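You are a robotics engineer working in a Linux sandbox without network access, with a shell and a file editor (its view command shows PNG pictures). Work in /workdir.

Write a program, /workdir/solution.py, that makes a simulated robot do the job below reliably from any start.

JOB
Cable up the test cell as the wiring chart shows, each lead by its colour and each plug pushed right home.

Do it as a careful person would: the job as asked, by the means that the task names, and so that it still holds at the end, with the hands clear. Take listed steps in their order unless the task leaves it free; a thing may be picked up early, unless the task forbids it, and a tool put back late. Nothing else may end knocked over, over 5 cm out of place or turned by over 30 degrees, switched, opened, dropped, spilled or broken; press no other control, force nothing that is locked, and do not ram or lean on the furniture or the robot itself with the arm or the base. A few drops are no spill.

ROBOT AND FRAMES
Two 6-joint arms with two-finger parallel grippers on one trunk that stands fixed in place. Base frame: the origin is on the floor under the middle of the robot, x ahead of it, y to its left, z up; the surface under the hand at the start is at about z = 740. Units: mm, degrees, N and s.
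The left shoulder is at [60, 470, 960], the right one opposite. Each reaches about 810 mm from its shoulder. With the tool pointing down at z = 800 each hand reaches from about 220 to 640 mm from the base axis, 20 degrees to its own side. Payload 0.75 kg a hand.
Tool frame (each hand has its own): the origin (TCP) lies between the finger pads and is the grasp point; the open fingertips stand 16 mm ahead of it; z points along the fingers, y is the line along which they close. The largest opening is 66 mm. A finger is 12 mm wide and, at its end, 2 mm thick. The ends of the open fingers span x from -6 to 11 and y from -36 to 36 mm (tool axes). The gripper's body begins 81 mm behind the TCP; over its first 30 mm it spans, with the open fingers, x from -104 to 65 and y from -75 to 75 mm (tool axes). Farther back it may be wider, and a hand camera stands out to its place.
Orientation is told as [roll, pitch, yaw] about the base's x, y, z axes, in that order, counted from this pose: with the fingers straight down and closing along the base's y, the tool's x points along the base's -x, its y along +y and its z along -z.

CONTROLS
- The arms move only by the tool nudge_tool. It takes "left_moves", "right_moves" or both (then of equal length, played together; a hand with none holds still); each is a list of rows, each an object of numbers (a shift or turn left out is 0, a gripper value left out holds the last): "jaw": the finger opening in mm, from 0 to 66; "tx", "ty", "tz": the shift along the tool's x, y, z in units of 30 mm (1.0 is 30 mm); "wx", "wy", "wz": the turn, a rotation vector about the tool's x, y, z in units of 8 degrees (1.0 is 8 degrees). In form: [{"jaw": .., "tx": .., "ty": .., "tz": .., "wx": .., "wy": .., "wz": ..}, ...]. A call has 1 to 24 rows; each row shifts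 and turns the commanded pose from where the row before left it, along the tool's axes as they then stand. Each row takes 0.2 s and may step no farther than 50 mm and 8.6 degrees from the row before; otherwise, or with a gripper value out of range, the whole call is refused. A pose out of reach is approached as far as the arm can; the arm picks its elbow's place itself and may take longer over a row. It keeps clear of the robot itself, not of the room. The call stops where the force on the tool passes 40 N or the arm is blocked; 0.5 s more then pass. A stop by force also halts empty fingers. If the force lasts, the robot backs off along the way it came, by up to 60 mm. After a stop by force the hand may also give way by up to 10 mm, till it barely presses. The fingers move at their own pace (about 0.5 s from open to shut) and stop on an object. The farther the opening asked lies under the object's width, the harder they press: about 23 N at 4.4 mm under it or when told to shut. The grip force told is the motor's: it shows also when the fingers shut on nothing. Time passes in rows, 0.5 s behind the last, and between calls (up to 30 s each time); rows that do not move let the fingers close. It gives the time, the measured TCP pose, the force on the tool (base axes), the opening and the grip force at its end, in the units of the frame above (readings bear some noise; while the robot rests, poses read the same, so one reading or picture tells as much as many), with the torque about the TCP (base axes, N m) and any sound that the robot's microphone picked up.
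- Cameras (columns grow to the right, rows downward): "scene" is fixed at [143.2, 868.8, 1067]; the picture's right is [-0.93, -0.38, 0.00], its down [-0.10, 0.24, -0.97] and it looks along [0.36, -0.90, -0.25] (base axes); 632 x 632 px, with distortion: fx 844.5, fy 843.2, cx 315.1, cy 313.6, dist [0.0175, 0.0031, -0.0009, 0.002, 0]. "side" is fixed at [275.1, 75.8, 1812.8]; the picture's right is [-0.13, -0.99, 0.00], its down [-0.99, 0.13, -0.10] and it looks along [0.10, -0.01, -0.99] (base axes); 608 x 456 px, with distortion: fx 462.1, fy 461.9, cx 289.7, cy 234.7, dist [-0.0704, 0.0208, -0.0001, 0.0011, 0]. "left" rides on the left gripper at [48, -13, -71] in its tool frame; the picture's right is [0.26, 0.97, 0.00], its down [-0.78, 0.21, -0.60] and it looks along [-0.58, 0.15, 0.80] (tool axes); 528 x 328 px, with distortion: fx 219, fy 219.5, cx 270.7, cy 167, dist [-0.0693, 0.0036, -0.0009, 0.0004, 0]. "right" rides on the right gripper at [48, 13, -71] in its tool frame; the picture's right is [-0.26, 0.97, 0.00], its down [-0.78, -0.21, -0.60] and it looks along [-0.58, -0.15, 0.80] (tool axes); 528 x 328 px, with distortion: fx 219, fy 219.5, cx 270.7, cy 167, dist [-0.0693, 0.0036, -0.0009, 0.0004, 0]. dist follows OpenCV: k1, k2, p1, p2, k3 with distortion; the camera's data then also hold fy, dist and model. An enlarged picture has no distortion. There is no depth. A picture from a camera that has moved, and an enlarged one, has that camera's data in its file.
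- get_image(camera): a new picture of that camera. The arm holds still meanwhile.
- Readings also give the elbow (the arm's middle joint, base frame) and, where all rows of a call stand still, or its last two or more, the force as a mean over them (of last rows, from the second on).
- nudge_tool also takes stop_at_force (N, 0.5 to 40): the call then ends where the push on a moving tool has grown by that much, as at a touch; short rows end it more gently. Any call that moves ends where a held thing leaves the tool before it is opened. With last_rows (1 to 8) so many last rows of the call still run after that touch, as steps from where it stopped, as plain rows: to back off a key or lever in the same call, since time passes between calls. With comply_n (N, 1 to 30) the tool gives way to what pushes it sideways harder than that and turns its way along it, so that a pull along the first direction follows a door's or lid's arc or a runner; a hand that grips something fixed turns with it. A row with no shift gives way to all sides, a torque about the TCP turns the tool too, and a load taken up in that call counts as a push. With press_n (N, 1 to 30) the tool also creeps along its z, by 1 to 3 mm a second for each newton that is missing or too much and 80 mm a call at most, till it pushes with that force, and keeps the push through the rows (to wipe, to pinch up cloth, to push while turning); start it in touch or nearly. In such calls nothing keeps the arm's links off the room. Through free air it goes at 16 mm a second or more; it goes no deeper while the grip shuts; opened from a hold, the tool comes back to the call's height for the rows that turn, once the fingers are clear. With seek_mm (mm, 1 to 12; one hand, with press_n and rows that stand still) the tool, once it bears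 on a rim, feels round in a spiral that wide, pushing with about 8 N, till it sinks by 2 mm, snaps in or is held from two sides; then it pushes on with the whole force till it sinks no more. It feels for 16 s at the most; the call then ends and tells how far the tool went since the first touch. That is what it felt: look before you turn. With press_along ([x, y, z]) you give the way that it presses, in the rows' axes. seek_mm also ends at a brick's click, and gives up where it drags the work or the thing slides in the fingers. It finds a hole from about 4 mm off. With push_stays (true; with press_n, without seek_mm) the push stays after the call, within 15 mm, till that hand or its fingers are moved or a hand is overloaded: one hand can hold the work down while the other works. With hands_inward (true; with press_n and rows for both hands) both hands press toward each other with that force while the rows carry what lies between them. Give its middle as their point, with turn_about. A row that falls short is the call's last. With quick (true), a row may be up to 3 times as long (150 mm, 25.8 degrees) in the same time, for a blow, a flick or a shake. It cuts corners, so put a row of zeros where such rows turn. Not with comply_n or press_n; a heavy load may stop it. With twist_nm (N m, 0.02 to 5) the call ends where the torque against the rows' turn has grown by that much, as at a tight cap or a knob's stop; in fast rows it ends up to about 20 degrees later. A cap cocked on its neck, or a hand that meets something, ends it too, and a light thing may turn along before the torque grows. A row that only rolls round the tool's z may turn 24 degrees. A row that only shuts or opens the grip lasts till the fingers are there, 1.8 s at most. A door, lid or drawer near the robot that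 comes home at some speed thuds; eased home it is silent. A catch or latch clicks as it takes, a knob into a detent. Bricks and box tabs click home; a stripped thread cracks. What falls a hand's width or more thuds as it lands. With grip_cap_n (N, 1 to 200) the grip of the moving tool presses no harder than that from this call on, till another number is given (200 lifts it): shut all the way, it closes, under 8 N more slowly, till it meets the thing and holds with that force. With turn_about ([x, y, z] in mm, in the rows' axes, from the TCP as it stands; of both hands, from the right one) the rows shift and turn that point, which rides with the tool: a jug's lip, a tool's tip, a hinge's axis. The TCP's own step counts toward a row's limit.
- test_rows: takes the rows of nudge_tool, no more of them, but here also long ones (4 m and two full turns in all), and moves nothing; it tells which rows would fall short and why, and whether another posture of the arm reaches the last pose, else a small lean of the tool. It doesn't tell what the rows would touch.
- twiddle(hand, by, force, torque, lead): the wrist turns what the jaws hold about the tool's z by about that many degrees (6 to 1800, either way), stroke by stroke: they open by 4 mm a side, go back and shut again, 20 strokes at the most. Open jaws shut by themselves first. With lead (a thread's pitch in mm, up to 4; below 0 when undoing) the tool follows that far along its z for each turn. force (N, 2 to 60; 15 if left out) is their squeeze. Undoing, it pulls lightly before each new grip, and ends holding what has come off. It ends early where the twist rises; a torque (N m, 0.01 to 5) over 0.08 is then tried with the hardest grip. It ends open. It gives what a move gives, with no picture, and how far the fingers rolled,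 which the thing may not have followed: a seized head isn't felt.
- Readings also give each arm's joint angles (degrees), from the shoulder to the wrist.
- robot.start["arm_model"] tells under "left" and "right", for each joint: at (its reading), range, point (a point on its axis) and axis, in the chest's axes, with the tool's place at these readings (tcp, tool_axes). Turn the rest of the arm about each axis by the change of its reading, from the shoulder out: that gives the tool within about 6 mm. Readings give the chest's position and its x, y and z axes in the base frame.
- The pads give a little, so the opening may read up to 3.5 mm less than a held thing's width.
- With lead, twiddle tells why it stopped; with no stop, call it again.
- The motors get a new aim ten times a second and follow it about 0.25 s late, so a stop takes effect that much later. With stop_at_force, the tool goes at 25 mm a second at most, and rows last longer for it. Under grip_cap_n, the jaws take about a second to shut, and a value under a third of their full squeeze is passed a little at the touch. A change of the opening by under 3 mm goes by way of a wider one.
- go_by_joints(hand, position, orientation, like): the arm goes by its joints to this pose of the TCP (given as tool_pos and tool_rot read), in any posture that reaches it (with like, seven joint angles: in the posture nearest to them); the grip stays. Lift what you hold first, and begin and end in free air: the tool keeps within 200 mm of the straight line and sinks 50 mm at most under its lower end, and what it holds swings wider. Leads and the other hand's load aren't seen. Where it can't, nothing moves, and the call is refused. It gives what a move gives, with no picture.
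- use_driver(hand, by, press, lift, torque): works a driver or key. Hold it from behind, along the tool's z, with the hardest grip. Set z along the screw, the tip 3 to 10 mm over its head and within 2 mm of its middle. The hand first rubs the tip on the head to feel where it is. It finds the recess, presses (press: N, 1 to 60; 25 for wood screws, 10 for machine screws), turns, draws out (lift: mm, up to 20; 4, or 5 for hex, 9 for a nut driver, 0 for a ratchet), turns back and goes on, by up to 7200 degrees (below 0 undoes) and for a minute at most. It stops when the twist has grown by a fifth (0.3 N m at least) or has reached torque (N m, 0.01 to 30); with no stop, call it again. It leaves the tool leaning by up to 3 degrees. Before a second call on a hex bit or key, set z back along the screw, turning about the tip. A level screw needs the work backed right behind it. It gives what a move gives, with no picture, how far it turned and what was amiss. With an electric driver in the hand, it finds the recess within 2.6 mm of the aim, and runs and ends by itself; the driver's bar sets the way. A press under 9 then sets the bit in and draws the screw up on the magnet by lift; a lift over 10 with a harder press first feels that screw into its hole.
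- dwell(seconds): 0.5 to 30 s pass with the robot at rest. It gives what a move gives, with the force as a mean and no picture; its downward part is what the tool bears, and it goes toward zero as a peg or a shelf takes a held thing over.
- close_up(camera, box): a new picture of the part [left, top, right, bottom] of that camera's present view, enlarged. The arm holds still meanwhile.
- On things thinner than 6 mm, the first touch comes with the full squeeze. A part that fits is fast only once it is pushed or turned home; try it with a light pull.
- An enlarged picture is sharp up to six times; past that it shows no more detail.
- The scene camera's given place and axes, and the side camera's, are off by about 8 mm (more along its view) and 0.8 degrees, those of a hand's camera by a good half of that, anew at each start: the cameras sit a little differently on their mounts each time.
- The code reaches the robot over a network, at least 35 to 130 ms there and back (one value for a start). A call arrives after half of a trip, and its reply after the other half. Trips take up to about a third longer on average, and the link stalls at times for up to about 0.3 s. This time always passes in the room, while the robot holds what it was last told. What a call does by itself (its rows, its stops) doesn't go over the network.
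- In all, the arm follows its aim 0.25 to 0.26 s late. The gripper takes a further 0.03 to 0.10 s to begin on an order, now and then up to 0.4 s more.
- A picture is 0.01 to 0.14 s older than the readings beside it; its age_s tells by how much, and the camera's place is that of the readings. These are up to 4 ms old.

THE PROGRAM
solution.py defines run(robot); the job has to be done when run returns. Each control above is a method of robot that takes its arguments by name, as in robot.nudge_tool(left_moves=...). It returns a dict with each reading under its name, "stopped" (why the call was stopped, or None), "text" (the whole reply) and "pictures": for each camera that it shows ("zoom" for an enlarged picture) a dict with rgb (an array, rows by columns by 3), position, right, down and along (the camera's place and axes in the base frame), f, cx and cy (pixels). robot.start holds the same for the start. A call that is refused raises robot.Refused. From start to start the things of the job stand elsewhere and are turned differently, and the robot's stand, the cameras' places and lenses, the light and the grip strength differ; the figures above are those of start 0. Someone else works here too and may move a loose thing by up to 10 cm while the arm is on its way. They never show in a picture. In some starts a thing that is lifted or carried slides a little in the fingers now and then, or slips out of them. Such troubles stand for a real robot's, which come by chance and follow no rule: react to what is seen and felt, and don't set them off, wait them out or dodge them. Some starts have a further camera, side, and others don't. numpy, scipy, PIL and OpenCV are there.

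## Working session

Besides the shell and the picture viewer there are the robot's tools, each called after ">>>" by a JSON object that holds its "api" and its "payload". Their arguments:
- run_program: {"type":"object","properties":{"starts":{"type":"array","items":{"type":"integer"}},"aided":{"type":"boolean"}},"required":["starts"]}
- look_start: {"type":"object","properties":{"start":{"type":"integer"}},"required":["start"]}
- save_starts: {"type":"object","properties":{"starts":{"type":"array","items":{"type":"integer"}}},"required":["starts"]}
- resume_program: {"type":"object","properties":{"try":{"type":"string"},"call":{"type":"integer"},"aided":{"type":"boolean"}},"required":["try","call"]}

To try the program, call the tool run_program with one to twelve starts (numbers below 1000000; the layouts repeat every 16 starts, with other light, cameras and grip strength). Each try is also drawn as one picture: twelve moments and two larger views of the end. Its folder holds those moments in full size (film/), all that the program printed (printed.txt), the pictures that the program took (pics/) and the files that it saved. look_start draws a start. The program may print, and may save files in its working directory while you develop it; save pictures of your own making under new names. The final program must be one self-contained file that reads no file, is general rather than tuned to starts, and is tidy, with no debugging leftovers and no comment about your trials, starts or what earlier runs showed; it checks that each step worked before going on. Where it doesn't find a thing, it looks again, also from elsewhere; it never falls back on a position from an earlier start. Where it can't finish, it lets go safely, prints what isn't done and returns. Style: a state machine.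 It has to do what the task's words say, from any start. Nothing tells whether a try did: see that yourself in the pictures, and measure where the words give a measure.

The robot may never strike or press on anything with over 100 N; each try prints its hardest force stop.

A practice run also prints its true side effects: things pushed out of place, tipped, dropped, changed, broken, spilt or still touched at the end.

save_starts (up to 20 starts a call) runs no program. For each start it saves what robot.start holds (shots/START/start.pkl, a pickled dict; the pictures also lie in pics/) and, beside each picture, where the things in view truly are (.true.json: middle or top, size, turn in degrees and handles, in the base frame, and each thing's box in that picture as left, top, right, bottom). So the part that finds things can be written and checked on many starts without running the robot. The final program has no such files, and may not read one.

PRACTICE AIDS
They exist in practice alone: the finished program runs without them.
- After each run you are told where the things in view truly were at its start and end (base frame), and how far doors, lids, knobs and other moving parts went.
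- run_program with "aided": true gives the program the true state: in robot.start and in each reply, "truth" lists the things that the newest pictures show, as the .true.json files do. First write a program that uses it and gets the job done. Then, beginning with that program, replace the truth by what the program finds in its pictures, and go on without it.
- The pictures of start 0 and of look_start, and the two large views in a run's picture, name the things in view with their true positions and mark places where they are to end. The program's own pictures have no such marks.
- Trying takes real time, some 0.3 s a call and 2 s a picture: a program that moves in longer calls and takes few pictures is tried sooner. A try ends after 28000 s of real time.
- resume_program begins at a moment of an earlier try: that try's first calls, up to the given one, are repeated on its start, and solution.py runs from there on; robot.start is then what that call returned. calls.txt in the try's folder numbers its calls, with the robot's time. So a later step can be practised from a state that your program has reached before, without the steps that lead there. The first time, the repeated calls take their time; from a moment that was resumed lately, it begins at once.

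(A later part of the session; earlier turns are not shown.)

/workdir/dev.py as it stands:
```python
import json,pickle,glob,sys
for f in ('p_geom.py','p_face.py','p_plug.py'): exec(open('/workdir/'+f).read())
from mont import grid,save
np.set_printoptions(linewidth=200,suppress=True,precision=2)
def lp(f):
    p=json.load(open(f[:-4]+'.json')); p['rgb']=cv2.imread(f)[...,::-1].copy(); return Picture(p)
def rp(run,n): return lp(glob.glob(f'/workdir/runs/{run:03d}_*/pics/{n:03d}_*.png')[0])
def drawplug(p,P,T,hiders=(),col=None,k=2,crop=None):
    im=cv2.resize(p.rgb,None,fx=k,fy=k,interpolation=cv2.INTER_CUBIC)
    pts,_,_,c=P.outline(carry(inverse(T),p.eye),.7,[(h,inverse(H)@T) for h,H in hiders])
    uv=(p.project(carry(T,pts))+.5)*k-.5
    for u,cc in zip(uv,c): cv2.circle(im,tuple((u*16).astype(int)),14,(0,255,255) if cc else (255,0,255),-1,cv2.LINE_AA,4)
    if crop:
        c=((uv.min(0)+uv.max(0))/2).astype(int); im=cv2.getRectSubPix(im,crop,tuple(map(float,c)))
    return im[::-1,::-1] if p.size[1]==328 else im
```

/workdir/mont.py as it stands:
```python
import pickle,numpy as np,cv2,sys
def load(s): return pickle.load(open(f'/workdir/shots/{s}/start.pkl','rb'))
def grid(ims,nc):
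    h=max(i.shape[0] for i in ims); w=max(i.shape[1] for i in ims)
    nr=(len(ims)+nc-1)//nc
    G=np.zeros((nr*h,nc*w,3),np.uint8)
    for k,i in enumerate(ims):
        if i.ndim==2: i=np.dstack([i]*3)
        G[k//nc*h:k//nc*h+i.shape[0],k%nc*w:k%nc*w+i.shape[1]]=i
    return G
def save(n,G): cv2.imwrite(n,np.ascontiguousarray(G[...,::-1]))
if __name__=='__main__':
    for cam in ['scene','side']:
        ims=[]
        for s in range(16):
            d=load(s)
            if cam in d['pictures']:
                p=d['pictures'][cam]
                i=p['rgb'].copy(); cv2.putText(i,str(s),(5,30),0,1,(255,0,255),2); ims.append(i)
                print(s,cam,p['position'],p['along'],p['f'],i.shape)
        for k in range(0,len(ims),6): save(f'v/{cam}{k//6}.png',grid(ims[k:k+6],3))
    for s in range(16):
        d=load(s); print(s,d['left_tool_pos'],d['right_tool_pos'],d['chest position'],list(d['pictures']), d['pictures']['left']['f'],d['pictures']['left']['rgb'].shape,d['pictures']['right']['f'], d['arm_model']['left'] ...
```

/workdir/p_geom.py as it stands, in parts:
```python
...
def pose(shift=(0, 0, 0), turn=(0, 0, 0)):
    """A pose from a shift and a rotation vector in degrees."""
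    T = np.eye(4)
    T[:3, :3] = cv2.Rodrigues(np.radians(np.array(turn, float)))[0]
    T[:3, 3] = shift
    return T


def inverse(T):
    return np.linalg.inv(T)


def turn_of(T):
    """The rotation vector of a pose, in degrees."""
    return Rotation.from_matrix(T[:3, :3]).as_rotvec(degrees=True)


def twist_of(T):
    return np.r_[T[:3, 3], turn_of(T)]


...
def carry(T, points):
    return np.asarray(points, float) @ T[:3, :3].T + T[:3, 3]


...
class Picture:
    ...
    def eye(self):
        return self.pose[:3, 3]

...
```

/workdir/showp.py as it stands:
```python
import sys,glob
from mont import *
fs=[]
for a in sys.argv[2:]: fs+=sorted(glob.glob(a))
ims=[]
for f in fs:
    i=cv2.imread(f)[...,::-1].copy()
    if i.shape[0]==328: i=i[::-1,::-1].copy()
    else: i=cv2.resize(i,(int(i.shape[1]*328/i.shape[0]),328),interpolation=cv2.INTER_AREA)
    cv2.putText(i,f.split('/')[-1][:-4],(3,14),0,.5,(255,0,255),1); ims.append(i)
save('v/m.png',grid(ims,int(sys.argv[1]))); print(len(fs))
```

View /workdir/v/m.png

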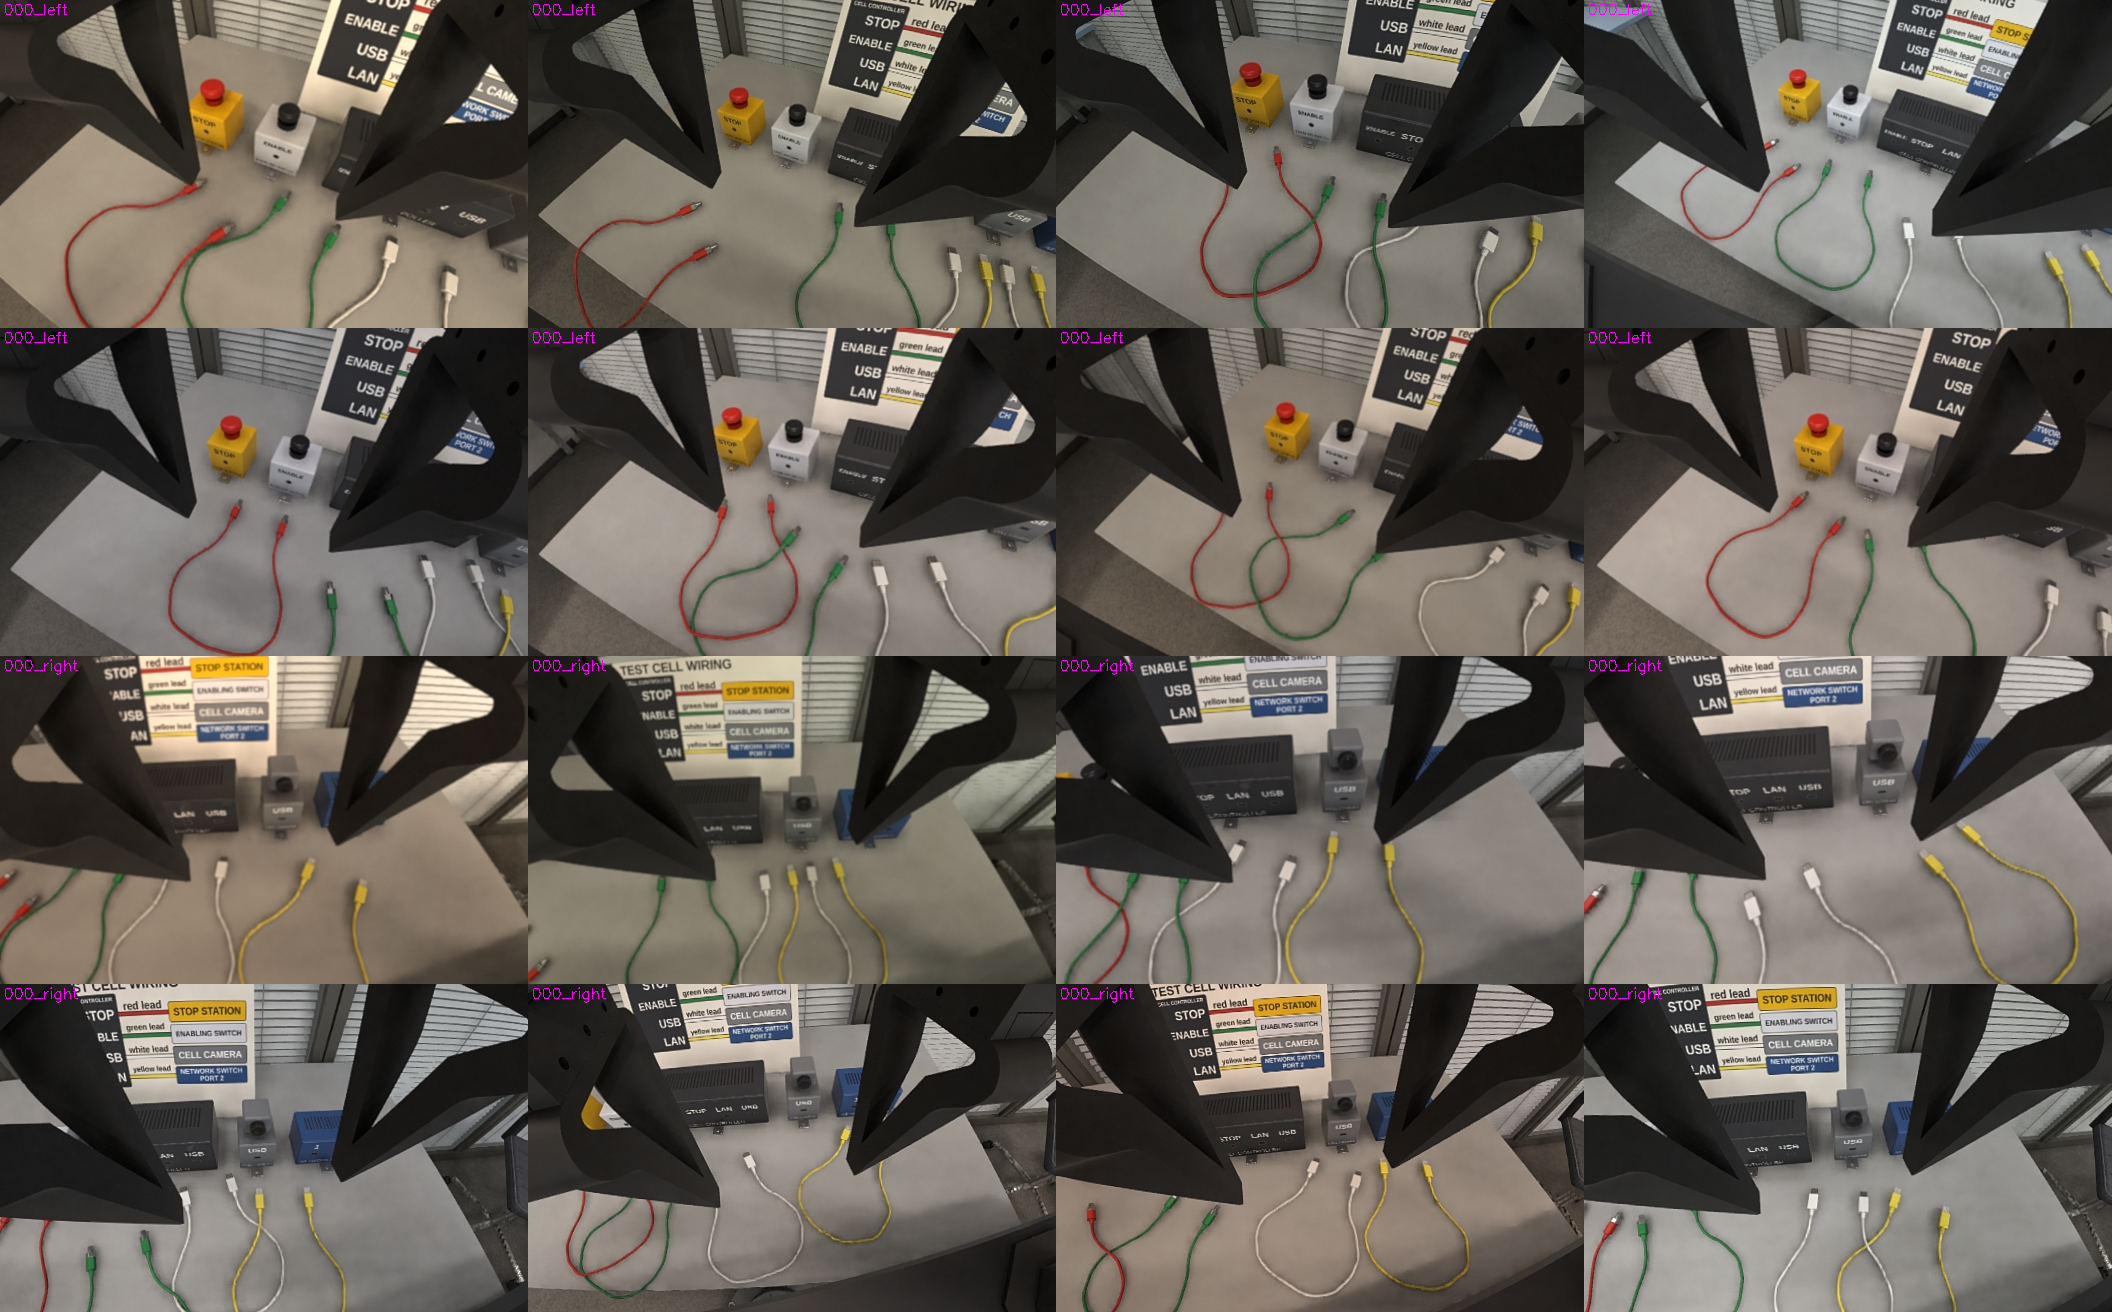

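```bash
cd /workdir && python showp.py 4 'runs/007_start7/pics/0[0-5]*zoom.png'; cat runs/007_start7/printed.txt | cut -c1-220 | head -60; tail -45 runs/007_start7/solution.py
```

```text
18
def zoom(A,X,m=10):
    uv=campose(A).proj(X); lo=uv.min(0)-m; hi=uv.max(0)+m
    lo=np.maximum(lo,0); hi=np.minimum(hi,[528,328])
    return Cam(A.robot.close_up(camera=A.side,box=[int(lo[0]),int(lo[1]),int(hi[0]),int(hi[1])])['pictures']['zoom'])
def goc(A,p,R,jaw=None,step=30,astep=6,**k):
    p=np.array(p,float)
    if np.ndim(R)==1: R=rpy2R(R)
    r=A.nudge(A.rows(p,R,A.cp,A.cR,step,astep,jaw=jaw),**k); A.cp=p; A.cR=R; return r
def jac(model,q):
    R=np.eye(3);t=np.zeros(3);P=[];Z=[]
    for i in range(7):
        a=np.array(model['axis'][i]);p=np.array(model['point'][i])
        if not a.any(): continue
        P.append(R@p+t);Z.append(R@a)
        Ri=Rot.from_rotvec(a*np.radians(q[i]-model['at'][i])).as_matrix()
        t=R@(p-Ri@p)+t;R=R@Ri
    tcp=R@np.array(model['tcp'])+t
    return np.array([np.r_[np.cross(z,tcp-p),z] for p,z in zip(P,Z)]).T,tcp+[0,0,960],R@np.array(model['tool_axes']).T
def settle(A,p,R,n=3,jaw=None,g=.8):
    p=np.array(p,float)
    if np.ndim(R)==1: R=rpy2R(R)
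    goc(A,p,R,jaw)
    for i in range(n):
        goc(A,A.cp+g*(p-A.p),Rot.from_rotvec(g*Rot.from_matrix(R@A.R.T).as_rotvec()).as_matrix()@A.cR)
def st(A,tag=''):
    r=A.r;s=A.side
    print(tag,'cmd',A.cp.round(1),'at',A.p,R2rpy(A.R).round(1),'F',r[s+'_contact_force'],'gap',r[s+'_finger_gap'],r[s+'_finger_force'],r['stopped'],[l for l in r['text'].split('\n') if not l.startswith(('left','right','chest','time'))])
def fz(robot,cam,X,m):
    uv=Cam(robot.start['pictures'][cam]).proj(X);lo=np.maximum(uv.min(0)-m,0);hi=uv.max(0)+m
    robot.close_up(camera=cam,box=[int(v) for v in np.r_[lo,hi]])
def run(robot):
    for cam in('scene','side'):
        for X in([[590,330,740],[570,120,820]],[[560,110,740],[540,-110,820]],[[530,-130,740],[490,-360,820]]): fz(robot,cam,X,25)
    for side,Ps in(('left',(((503,329,747),-23,(467,246,747)),)),('right',(((432,-114,746),-18,(405,-199,747)),((398,-256,746),-38,(343,-327,746))))):
        A=Arm(robot,side)
        for P,yaw,Q in Ps:
            P=np.array(P,float);Q=np.array(Q,float)
            sg=1 if side=='right' else -1
            for t,yy,d,c in((12,yaw,150,(P+Q)/2),(12,yaw,130,P),(-35,yaw+sg*85,150,P),(-10,yaw+sg*85,140,P)):
                R=rpy2R([0,t,yy]); tc=np.array([48,-13*-sg,-71.]); dirn=np.array([-.26,-.06*sg,.96])
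                settle(A,c-R@(tc+d*dirn),R,1,jaw=66)
                B=np.array([[25,25,0],[-25,-25,0],[25,-25,0],[-25,25,0]])
                zoom(A,np.r_[P+B,Q+B] if c is not P else P+B,12)
            goc(A,A.cp+[0,0,80],[0,0,0])
        goc(A,[330,-250*sg,1000],[0,0,0])
```

View /workdir/v/m.png

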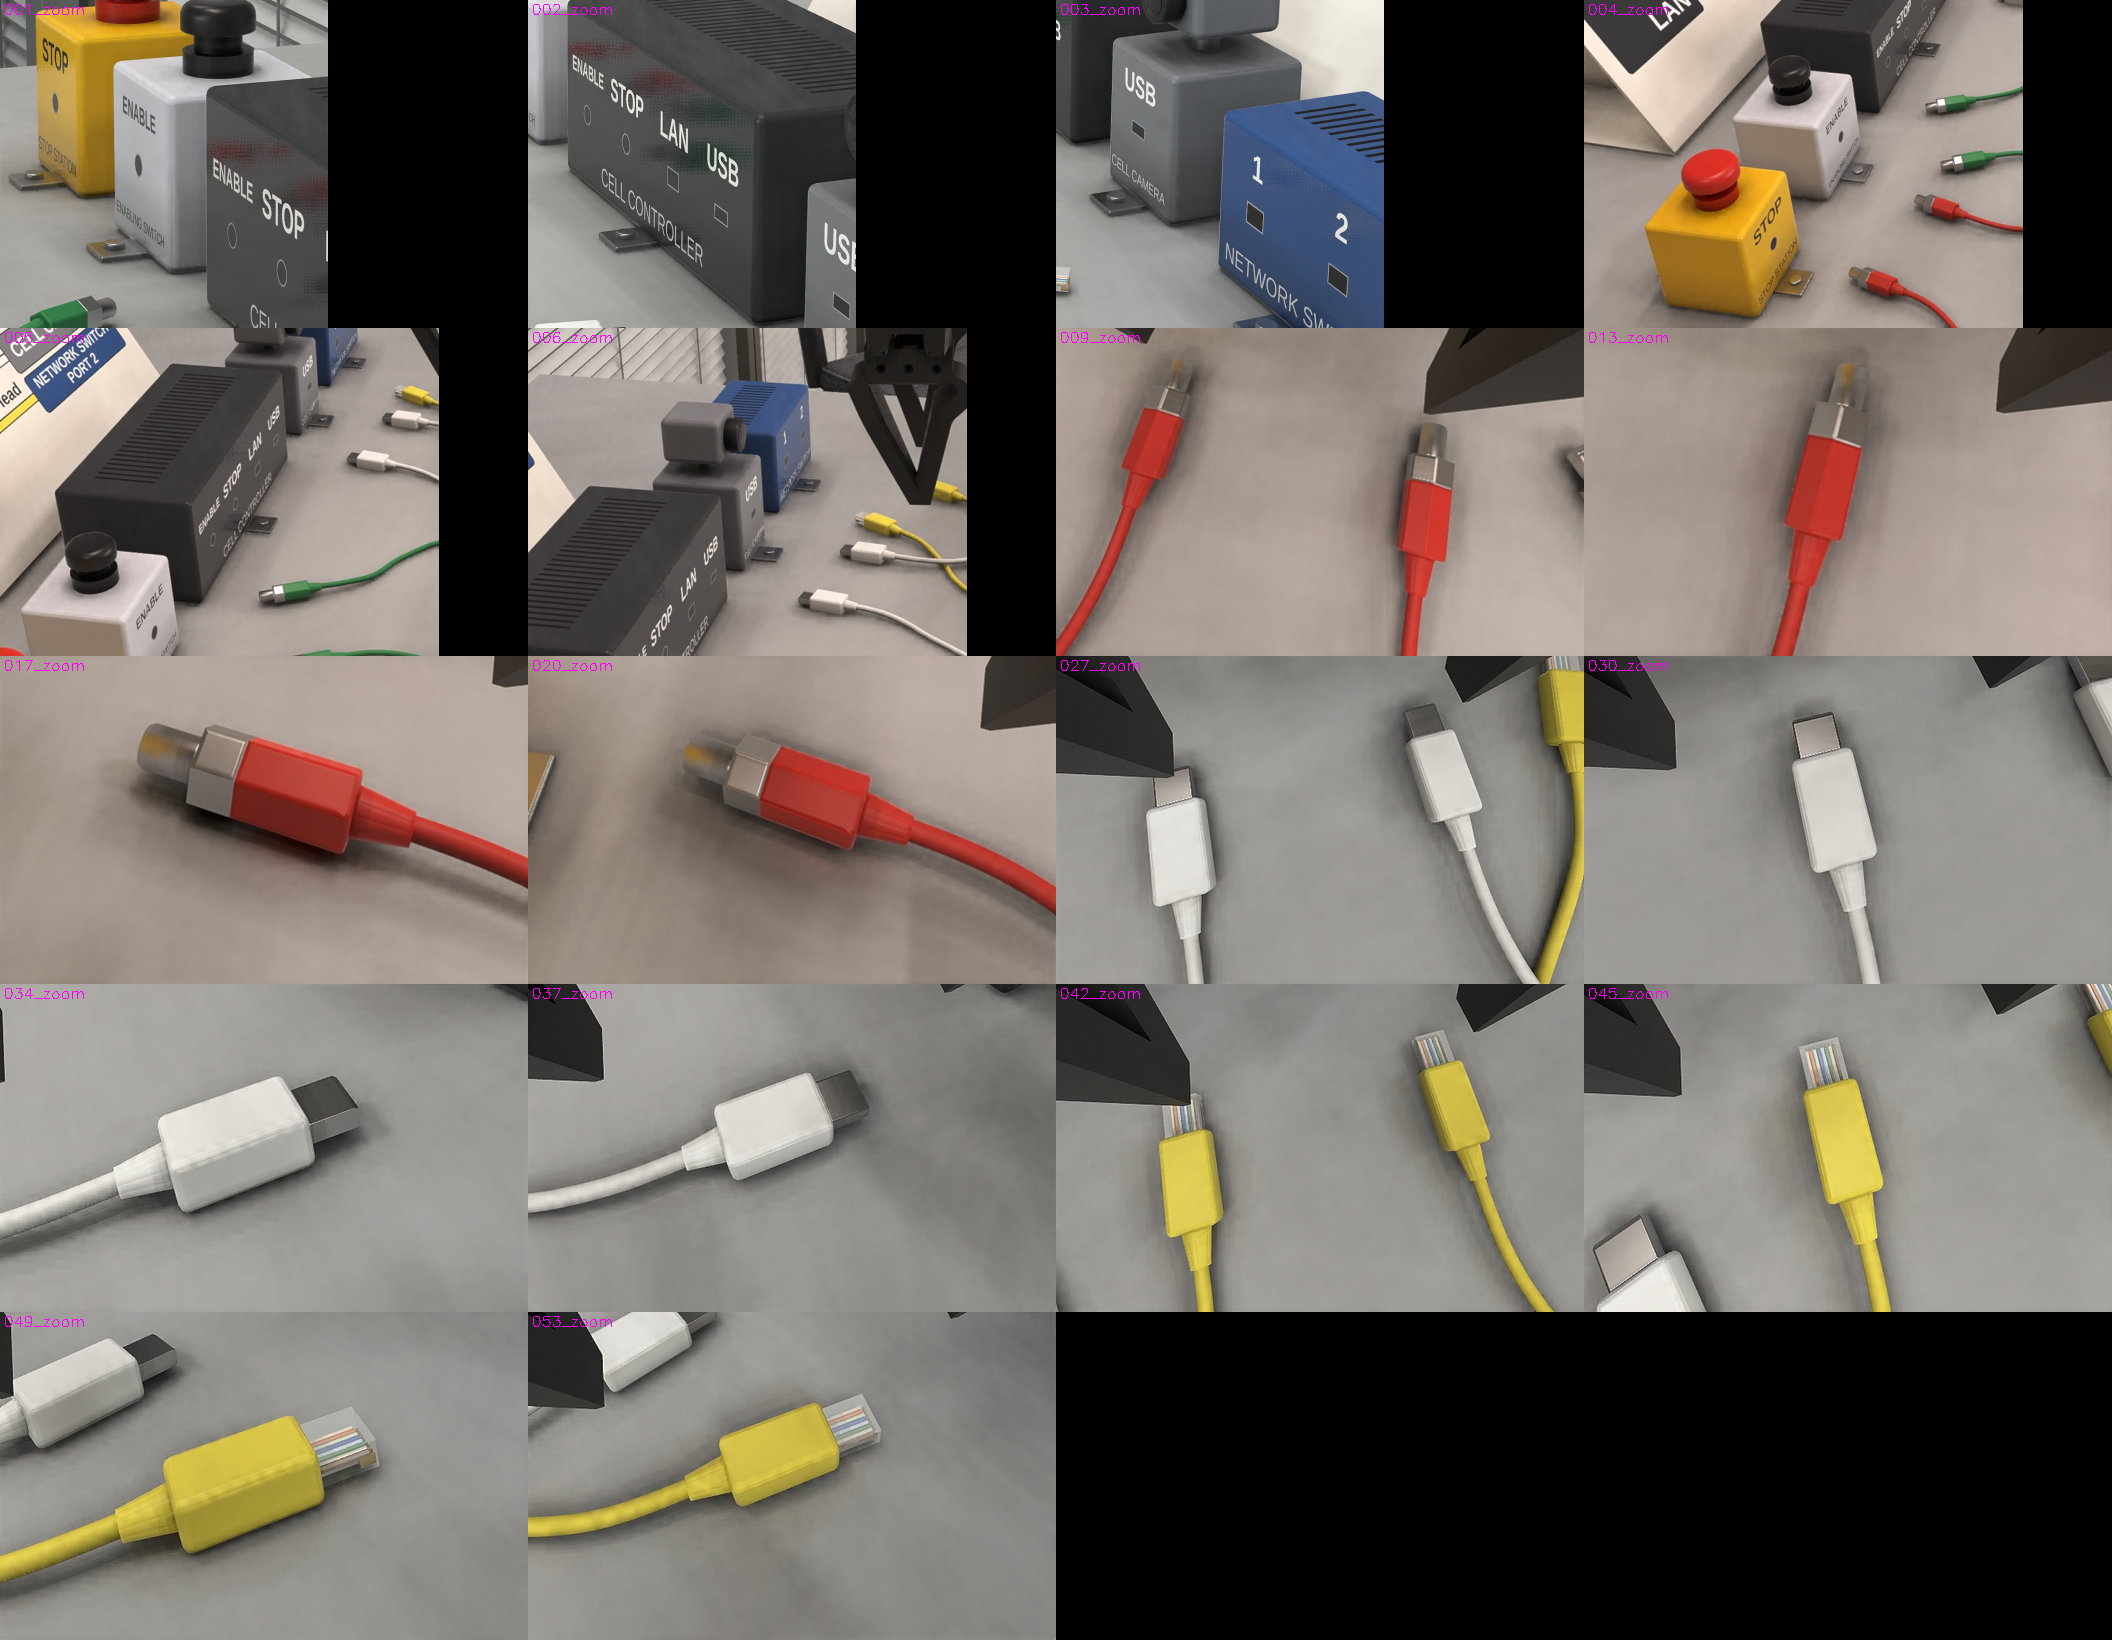

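```bash
cd /workdir && python - <<'E'
import pickle,numpy as np
d=pickle.load(open('shots/0/start.pkl','rb'))
print(d.keys()); print(d['arm_model']['left']); print(d['text'])
E
cat > p_hand.py <<'E'

# ---------------------------------------------------------------------------------------------
# A hand: moving it in spite of the joints' friction, and looking through its camera
# ---------------------------------------------------------------------------------------------

FINGERS_DOWN = np.diag([-1.0, 1.0, -1.0, 1.0])


def tool_pose(place, tilt, heading):
    """The tool's pose with the fingers tilted forward from straight down by that many degrees."""
    return pose(place, (0, 0, heading)) @ pose(turn=(0, -tilt, 0)) @ FINGERS_DOWN


def gap_between(start, end):
    """The shift and the turn from one pose to another, along the base axes."""
    return np.r_[end[:3, 3] - start[:3, 3], turn_of(end @ inverse(start))]


def moved(T, gap):
    result = pose(turn=gap[3:]) @ T
    result[:3, 3] = T[:3, 3] + gap[:3]
    return result


class Hand:
    def __init__(self, robot, side):
        self.robot, self.side = robot, side
        self.chain = robot.start["arm_model"][side]
        self.take(robot.start)
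        self.aim = self.read.copy()
        self.play = np.full(6, 0.2)  # half the dead band of each joint, degrees
        self.sag = np.zeros(6)  # the middle of that band
        self.way = np.zeros(6)

    def take(self, reply):
        self.reply = reply
        self.read = pose(reply[f"{self.side}_tool_pos"])
        self.read[:3, :3] = Rotation.from_euler("xyz", reply[f"{self.side}_tool_rot"], degrees=True).as_matrix()
        self.read = self.read @ FINGERS_DOWN
        self.joints = np.array(reply[f"{self.side}_joint angles"], float)
        self.force = np.array(reply[f"{self.side}_contact_force"], float)
        self.gap = reply[f"{self.side}_finger_gap"]

    def jacobian(self):
        T, points, axes = np.eye(4), [], []
        for point, axis, angle in zip(self.chain["point"], self.chain["axis"], self.joints - self.chain["at"]):
            if np.any(axis):
                points.append(carry(T, point))
                axes.append(T[:3, :3] @ axis)
                T = T @ pose(point, np.multiply(axis, angle)) @ pose(np.negative(point))
        levers = carry(T, self.chain["tcp"]) - np.array(points)
        return np.c_[np.radians(np.cross(axes, levers)), axes].T

    def rows(self, aim, pace):
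        gap = gap_between(self.aim, aim)
        count = int(np.ceil(max(np.linalg.norm(gap[:3]) / pace, np.linalg.norm(gap[3:]) / min(7, pace / 4), 1)))
        path = [moved(self.aim, gap * k / count) for k in range(count + 1)]
        steps = [twist_of(inverse(a) @ b) / (30, 30, 30, 8, 8, 8) for a, b in zip(path, path[1:])]
        return [dict(zip(("tx", "ty", "tz", "wx", "wy", "wz"), step.tolist())) for step in steps]

    def send(self, rows, **options):
        self.take(self.robot.nudge_tool(**{f"{self.side}_moves": rows}, **options))

    def steer(self, aim, pace=30, rest=1):
        self.send(self.rows(aim, pace) + [{"tx": 0}] * rest)
        self.aim = aim
E
cat > probe.py <<'E'
import pickle
def run(robot):
    rng=np.random.default_rng(0); log=[]
    for side,places in (('left',((540,330,790),(490,30,790))),('right',((490,-90,790),(440,-380,790)))):
        H=Hand(robot,side)
        for p in places:
            T=tool_pose(np.add(p,(-30,0,70)),15,-8)
            H.steer(T)
            for k in range(30):
                J=H.jacobian()
                dq=rng.choice([-1,1],6)*rng.choice([.15,.4,1.0,1.5],6)
                if k%2: dq=last*rng.uniform(0,.3,6)
                last=dq
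                back=np.linalg.solve(J,gap_between(H.aim,T))
                if k%2==0: dq=np.where(np.abs(back)>.8,np.abs(dq)*np.sign(back),dq); last=dq
                H.steer(moved(H.aim,J@dq),rest=k%3)
                log.append((side,p,k,H.aim,H.read,H.joints,H.jacobian(),H.force,H.reply[side+'_wrist_torque'],H.reply['time']))
                if k%10==9:
                    H.take(robot.dwell(seconds=2))
                    log.append((side,p,-1,H.aim,H.read,H.joints,H.jacobian(),H.force,H.reply[side+'_wrist_torque'],H.reply['time']))
        H.steer(tool_pose((330,300 if side=='left' else -300,1000),0,0))
    pickle.dump(log,open('log.pkl','wb'))
E
cat p_geom.py p_hand.py probe.py > solution.py
```

```text
dict_keys(['stopped', 'text', 'time', 'left_tool_pos', 'left_tool_rot', 'left_contact_force', 'left_wrist_torque', 'left_finger_gap', 'left_finger_force', 'left_joint angles', 'left_elbow', 'right_tool_pos', 'right_tool_rot', 'right_contact_force', 'right_wrist_torque', 'right_finger_gap', 'right_finger_force', 'right_joint angles', 'right_elbow', 'chest position', 'chest axes', 'pictures', 'arm_model'])
{'at': [39.35, 17.44, 0.0, 79.8, 0.08, 83.76, 39.16], 'range': [[-175.0, 175.0], [-104.0, 70.0], [0.0, 0.0], [2.0, 178.0], [-175.0, 175.0], [-105.0, 126.0], [-175.0, 175.0]], 'point': [[60.0, 470.0, -48.1], [60.0, 470.0, 0.0], [60.0, 470.0, 0.0], [173.5, 377.0, 268.4], [326.9, 251.2, 243.2], [403.6, 188.3, 230.6], [402.1, 189.3, 125.8]], 'axis': [[0.0, 0.0, -1.0], [0.6341, 0.7733, 0.0], [0.0, 0.0, 0.0], [0.6341, 0.7733, 0.0], [-0.7671, 0.629, 0.126], [0.6339, 0.7734, -0.0014], [0.0144, -0.01, 0.9998]], 'slides': [False, False, False, False, False, False, False], 'tcp': [400.8, 190.3, 30.8], 'tool_axes': [[-0.9999, 0.0023, 0.0136], [0.0025, 0.9999, 0.01], [-0.0136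, 0.01, -0.9999]]}
time: 0.0
left_tool_pos: [400.9, 190.5, 990.8]
left_tool_rot: [0.6, 0.8, -0.1]
left_contact_force: [-0.6, 0.0, -0.5]
left_wrist_torque: [0.01, -0.05, -0.01]
left_finger_gap: 65.9
left_finger_force: 0.0
left_joint angles: [39.4, 17.4, 0.0, 79.8, 0.1, 83.8, 39.2]
left_elbow: [174.3, 374.2, 1225.9]
right_tool_pos: [325.2, -136.5, 1023.9]
right_tool_rot: [-0.7, 0.5, 0.1]
right_contact_force: [-0.3, 0.5, -0.6]
right_wrist_torque: [0.0, 0.04, 0.03]
right_finger_gap: 65.8
right_finger_force: 0.0
right_joint angles: [51.5, 13.8, 0.0, 78.8, 0.0, 88.3, 51.4]
right_elbow: [140.6, -368.8, 1237.3]
chest position: [-0.2, -0.1, 960.0]
chest axes: [[1.0, 0.0, 0.0], [0.0, 1.0, 0.0], [0.0, 0.0, 1.0]]
```

>>> {"api": "run_program", "payload": {"starts": [0]}}

```text
start 0: the program ran to its end; ended at 169 s after 138 calls; force stops 0; side effects: none; picture: runs/009_start0/film.png
truly, at the start (base frame, mm): red lead middle [357.0, 366.0, 743.0]; red plug middle [487.0, 315.0, 747.0], turned -130.0 degrees; red plug middle [429.0, 246.0, 747.0], turned -130.0 degrees; green lead middle [361.0, 183.0, 743.0]; green plug middle [500.0, 170.0, 747.0], turned -114.0 degrees; green plug middle [464.0, 88.0, 747.0], turned -114.0 degrees; white lead middle [326.0, -5.0, 743.0]; white plug middle [466.0, 1.0, 746.0], turned -106.0 degrees; white plug middle [441.0, -85.0, 746.0], turned -106.0 degrees; yellow lead middle [278.0, -182.0, 743.0]; yellow plug middle [410.0, -228.0, 746.0], turned -128.0 degrees; yellow plug middle [355.0, -299.0, 746.0], turned -128.0 degrees
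truly, at the end (base frame, mm): red lead middle [357.0, 366.0, 743.0]; red plug middle [487.0, 315.0, 747.0], turned -130.0 degrees; red plug middle [429.0, 246.0, 747.0], turned -130.0 degrees; green lead middle [361.0, 183.0, 743.0]; green plug middle [500.0, 170.0, 747.0], turned -114.0 degrees; green plug middle [464.0, 88.0, 747.0], turned -114.0 degrees; white lead middle [326.0, -5.0, 743.0]; white plug middle [466.0, 1.0, 746.0], turned -106.0 degrees; white plug middle [441.0, -85.0, 746.0], turned -106.0 degrees; yellow lead middle [278.0, -182.0, 743.0]; yellow plug middle [410.0, -228.0, 746.0], turned -128.0 degrees; yellow plug middle [355.0, -299.0, 746.0], turned -128.0 degrees
```

```bash
cd /workdir && sed -i "s/for f in ('p_geom.py','p_face.py','p_plug.py')/for f in ('p_geom.py','p_face.py','p_plug.py','p_hand.py')/" dev.py && cat > an2.py <<'E'
from dev import *
import matplotlib; matplotlib.use('Agg')
import matplotlib.pyplot as plt
log=pickle.load(open('runs/009_start0/log.pkl','rb'))
fig,ax=plt.subplots(4,6,figsize=(20,12))
for g in range(4):
    L=log[33*g:33*g+33]
    lag=np.array([np.linalg.solve(l[6],gap_between(l[4],l[3])) for l in L])
    dq=np.array([np.linalg.solve(b[6],gap_between(a[4],b[4])) for a,b in zip(L,L[1:])])
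    for j in range(6):
        ax[g,j].scatter(dq[:,j],lag[1:,j],c=[l[2]%3 if l[2]>=0 else 4 for l in L[1:]],cmap='jet');ax[g,j].grid()
    if g==0:
        for a,b,l in zip(dq,lag[1:],L[1:]): print(l[2],a,b,l[7],l[9])
    print(L[0][6])
plt.tight_layout();plt.savefig('v/m.png',dpi=80)
E
python an2.py
```

```text
Traceback (most recent call last):
  File "/workdir/an2.py", line 2, in <module>
    import matplotlib; matplotlib.use('Agg')
    ^^^^^^^^^^^^^^^^^
ModuleNotFoundError: No module named 'matplotlib'
```

```bash
cd /workdir && cat > an2.py <<'E'
from dev import *
log=pickle.load(open('runs/009_start0/log.pkl','rb'))
ims=[]
for g in range(4):
    L=log[33*g:33*g+33]
    lag=np.array([np.linalg.solve(l[6],gap_between(l[4],l[3])) for l in L])
    dq=np.array([np.linalg.solve(b[6],gap_between(a[4],b[4])) for a,b in zip(L,L[1:])])
    for j in range(6):
        im=np.full((300,320,3),255,np.uint8);m=np.median(lag[:,j])
        for t in (-1,-.5,0,.5,1): cv2.line(im,(0,int(150-t*120)),(319,int(150-t*120)),(200,200,200)); cv2.line(im,(int(160+t*100),0),(int(160+t*100),299),(200,200,200))
        for x,y,l in zip(dq[:,j],lag[1:,j],L[1:]): cv2.circle(im,(int(160+x*100),int(150-(y-m)*120)),3,[(255,0,0),(0,160,0),(0,0,255),(0,0,0)][l[2]%3 if l[2]>=0 else 3],-1)
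        cv2.putText(im,f'j{j} {m:.2f}',(3,14),0,.5,(0,0,0)); cv2.rectangle(im,(0,0),(319,299),(0,0,0)); ims.append(im)
    if g==0:
        for a,b,l in zip(dq,lag[1:],L[1:]): print(l[2],a,b,l[7],l[9])
    print(L[0][6])
save('v/m.png',grid(ims,6))
E
python an2.py
```

```text
1 [ 0.04  0.    0.2  -0.18 -0.59 -0.09] [-0.1   0.12  0.42 -0.64  0.02 -0.09] [ 2.8 -0.8  3.1] 4.2
2 [-0.04 -0.01  0.06  0.68  1.    0.79] [-0.23 -0.01  0.21 -0.28  0.01  0.06] [-3.   1.4  0.1] 5.4
3 [ 0.    0.02 -0.04  0.03  0.11 -0.02] [-0.26 -0.05  0.24 -0.09  0.06  0.18] [1.3 0.6 0. ] 6.2
4 [-1.22  0.01  0.66  1.59 -0.18  0.07] [-0.07 -0.42  0.54 -0.65 -0.14  0.43] [ 4.1 -1.9 -0.1] 7.2
5 [-0.03  0.01  0.29  0.09 -0.01 -0.09] [-0.06 -0.53  0.49 -0.67 -0.24  0.52] [ 5.9 -0.6  0.6] 8.4
6 [ 1.38 -0.99 -0.04 -0.01  0.84 -0.05] [ 0.05 -0.96 -0.6  -0.81  0.48  0.41] [ 0.7 -0.2 -4.5] 9.2
7 [ 0.03 -0.34 -0.24 -0.06  0.69 -0.05] [ 0.12 -1.03 -0.5  -0.75  0.08  0.4 ] [ 0.3 -0.1 -5.2] 10.2
8 [-0.04  0.07 -1.49  0.85 -0.69 -1.5 ] [-0.01 -0.57 -0.58 -0.51  0.33  0.35] [-2.6  0.6 -4.2] 11.4
9 [ 0.02 -0.03 -0.34  0.03  0.06  0.08] [-0.05 -0.44 -0.56 -0.26  0.25 -0.05] [-2.2  1.  -3.1] 12.2
-1 [ 0.04 -0.02 -0.08 -0.04  0.    0.07] [-0.09 -0.42 -0.49 -0.22  0.25 -0.12] [-3.   1.7 -2.7] 14.8
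10 [-0.04  0.6  -0.14 -0.61  1.25  0.65] [ 0.09  0.53 -0.22 -1.02  0.49  0.65] [-3.   0.6  0.7] 15.9
11 [ 0.01  0.52  0.04 -0.16  0.38  0.05] [ 0.12  0.44 -0.26 -1.09  0.31  1.01] [-4.   1.2  0.3] 17.1
12 [ 1.12  0.04  1.07  0.32 -0.57  0.9 ] [ 0.02  0.32  0.09 -0.37  0.48  0.23] [ 0.9 -1.1  3.2] 17.9
13 [0.24 0.07 0.6  0.19 0.1  0.42] [-0.12  0.24 -0.09 -0.38  0.34 -0.19] [-3.1  1.7  0.3] 18.9
14 [-1.38  0.57 -1.4  -0.36 -0.92 -1.61] [-0.21  0.17 -0.28 -0.9  -0.28  0.39] [-7.1  1.2  0.7] 20.2
15 [-0.46  0.07 -0.31 -0.23 -0.44 -0.1 ] [-0.18  0.16 -0.24 -0.85 -0.22  0.46] [-5.7  1.8  0.1] 21.0
16 [ 0.76 -0.25  0.93  0.23  0.9   1.28] [ 0.07 -1.07  0.31 -0.61  0.38  0.63] [ 8.2 -3.2 -3.2] 22.0
17 [ 0.22 -0.19  0.56  0.14  0.01  0.23] [ 0.14 -0.94  0.14 -0.74  0.55  0.6 ] [ 9.2 -2.2 -3.6] 23.2
18 [ 0.02  0.03 -1.09  0.5  -0.19  1.16] [-0.01 -0.51 -0.31 -0.93 -0.28  1.05] [-3.1  0.6 -2.4] 24.0
19 [-0.02  0.04 -0.14 -0.06 -0.75  0.87] [-0.02 -0.44 -0.48 -0.8   0.19  0.57] [-2.1  1.  -1.6] 25.0
-1 [-0.   -0.08  0.02 -0.11 -0.13  0.17] [-0.02 -0.35 -0.51 -0.69  0.32  0.4 ] [-0.8  0.3 -1.9] 27.6
20 [ 0.01  0.47 -0.14 -0.72  1.37 -0.19] [-0.17  0.21 -0.21 -0.95  0.41  0.39] [-5.9  1.9  0.1] 28.8
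21 [-0.04  0.03 -0.04 -0.58  0.12  0.08] [-0.16  0.21 -0.13 -0.54  0.3   0.27] [-4.5  0.6 -0.2] 29.6
22 [ 1.39  0.12 -0.01  0.64 -0.65  0.01] [-0.05  0.29  0.21 -0.19 -0.04  0.1 ] [-1.3  0.8  2.5] 30.6
23 [ 0.08  0.07  0.04 -0.07 -0.1   0.23] [-0.06  0.24  0.17  0.1   0.04 -0.15] [-1.   0.8  3.1] 31.8
24 [-0.02 -0.07  1.15 -0.69 -0.22 -0.53] [-0.18 -1.18  0.53 -0.75 -0.15  0.28] [ 8.6 -4.  -2.4] 32.6
25 [-0.1  -0.24  0.53 -0.09 -0.28 -0.11] [-0.12 -1.09  0.31 -0.86  0.07  0.35] [ 9.  -3.2 -1.3] 33.6
26 [-0.94 -1.36 -0.86  0.12 -0.94 -1.21] [-0.18 -0.93 -0.58 -0.36 -0.04 -0.07] [ 1.6 -0.6 -4. ] 34.8
27 [-0.19 -0.44 -0.21  0.27 -0.31 -0.42] [-0.19 -0.87 -0.44 -0.51  0.15  0.2 ] [ 4.7 -1.5 -2.2] 35.6
28 [-0.1  -0.02 -0.05  1.47 -1.09 -0.2 ] [-0.22 -0.43 -0.24 -0.49 -0.27  0.28] [-0.2 -1.5 -0.7] 36.6
29 [ 0.02 -0.   -0.04 -0.09 -0.05  0.18] [-0.26 -0.37 -0.18 -0.35 -0.4   0.11] [-0.8  0.2 -0.8] 37.8
-1 [-0.03 -0.05 -0.05  0.14 -0.02 -0.14] [-0.23 -0.32 -0.12 -0.48 -0.37  0.24] [-1.7 -0.3 -0.7] 40.4
[[-2.48 -1.6  -5.83 -0.84 -3.1  -0.  ]
 [-7.93  0.54  1.97 -2.16  1.28  0.  ]
 [-0.   -8.31 -5.38 -0.16 -0.94 -0.  ]
 [ 0.    0.32  0.32 -0.8   0.36 -0.28]
 [ 0.    0.95  0.95  0.27  0.93  0.03]
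 [-1.    0.   -0.    0.54  0.07  0.96]]
[[ -7.69  -1.17  -2.86  -2.53  -1.98  -0.  ]
 [ -6.96   1.44   3.52  -1.9    2.81   0.  ]
 [ -0.   -10.36  -5.74  -0.54  -0.6   -0.  ]
 [  0.     0.78   0.78  -0.62   0.79  -0.24]
 [  0.     0.63   0.63   0.76   0.59   0.04]
 [ -1.     0.     0.     0.22   0.17   0.97]]
[[-6.61 -1.22 -3.45 -2.37 -2.01  0.  ]
 [ 7.08 -1.34 -3.78  1.82 -2.81 -0.  ]
 [ 0.   -9.66 -5.47 -0.72 -0.46  0.  ]
 [ 0.   -0.74 -0.74  0.63 -0.77  0.27]
 [ 0.    0.67  0.67  0.7   0.59 -0.03]
 [ 1.    0.    0.   -0.34 -0.23 -0.96]]
[[-1.58 -1.68 -6.52 -0.85 -3.06  0.  ]
 [ 6.14 -0.54 -2.09  1.86 -1.51 -0.  ]
 [ 0.   -6.33 -4.69 -0.28 -0.71  0.  ]
 [ 0.   -0.31 -0.31  0.71 -0.41  0.24]
 [ 0.    0.95  0.95  0.23  0.9  -0.03]
 [ 1.    0.   -0.   -0.66 -0.13 -0.97]]
```

View /workdir/v/m.png

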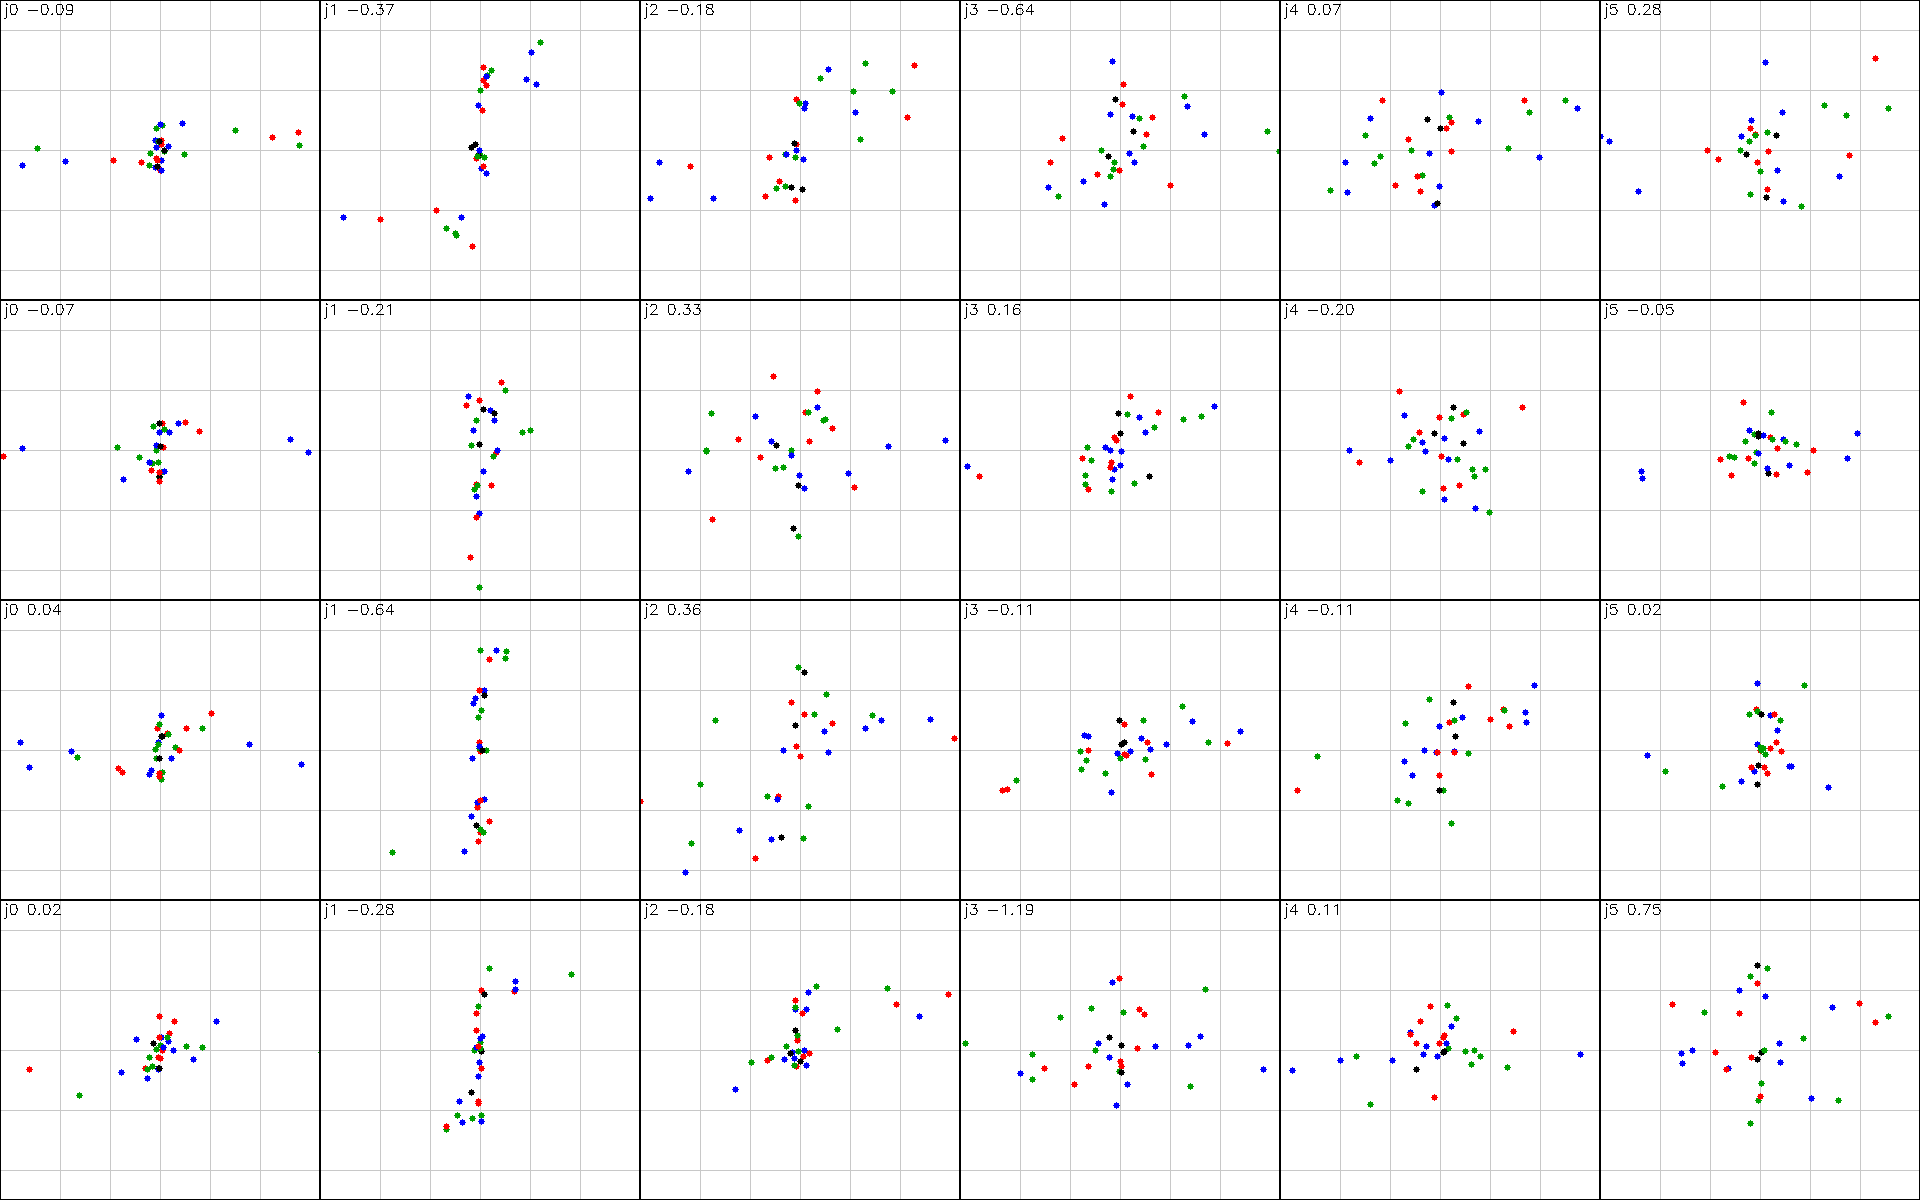

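```bash
cd /workdir && python - <<'E'
import json,glob
for s in range(16):
    zs=set()
    for f in glob.glob(f'shots/{s}/pics/*.true.json'):
        d=json.load(open(f))
        if s==0 and not zs: print(str(d)[:600])
        for t in (d if isinstance(d,list) else d.get('things',[])):
            if 'plug' in str(t.get('name')): zs.add(t['middle'][2])
    print(s,zs)
E
cat > probe.py <<'E'
import pickle
def run(robot):
    log=[]
    for side,sg in (('left',1),('right',-1)):
        H=Hand(robot,side)
        H.steer(tool_pose((330,sg*520,860),0,0))
        for jaw in (66,40,13):
            H.send([{'jaw':jaw}]+[{'tx':0}]*3)
            for box in ([0,0,528,328],[140,80,400,240]):
                log.append((side,H.gap,H.read,robot.close_up(camera=side,box=box)['pictures']['zoom']))
    pickle.dump(log,open('log.pkl','wb'))
    L=Hand(robot,'left')
E
cat p_geom.py p_hand.py probe.py > solution.py; sed -i 's/tool_pose((330,sg\*520,860),0,0)/tool_pose((330,sg*120,800),-25,0)/' solution.py
```

```text
{'time_s': 0.0, 'things': [{'name': 'red lead', 'centre': [357.0, 366.0, 743.0], 'corners': [[470.0, 329.0, 748.0], [352.0, 454.0, 742.0], [269.0, 345.0, 742.0], [412.0, 261.0, 748.0]], 'top_z': 748.0, 'box': [122, 230, 202, 299]}, {'name': 'red plug', 'centre': [487.0, 315.0, 747.0], 'size': [13.0, 15.0, 49.0], 'yaw': -130.0, 'tilt': 90, 'foot_top_z': [740.0, 755.0]}, {'name': 'red plug', 'centre': [429.0, 246.0, 747.0], 'size': [13.0, 15.0, 49.0], 'yaw': -130.0, 'tilt': 90, 'foot_top_z': [740.0, 755.0]}, {'name': 'green lead', 'centre': [361.0, 183.0, 743.0], 'corners': [[479.0, 180.0, 748.0Traceback (most recent call last):
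  File "<stdin>", line 8, in <module>
KeyError: 'middle'
```

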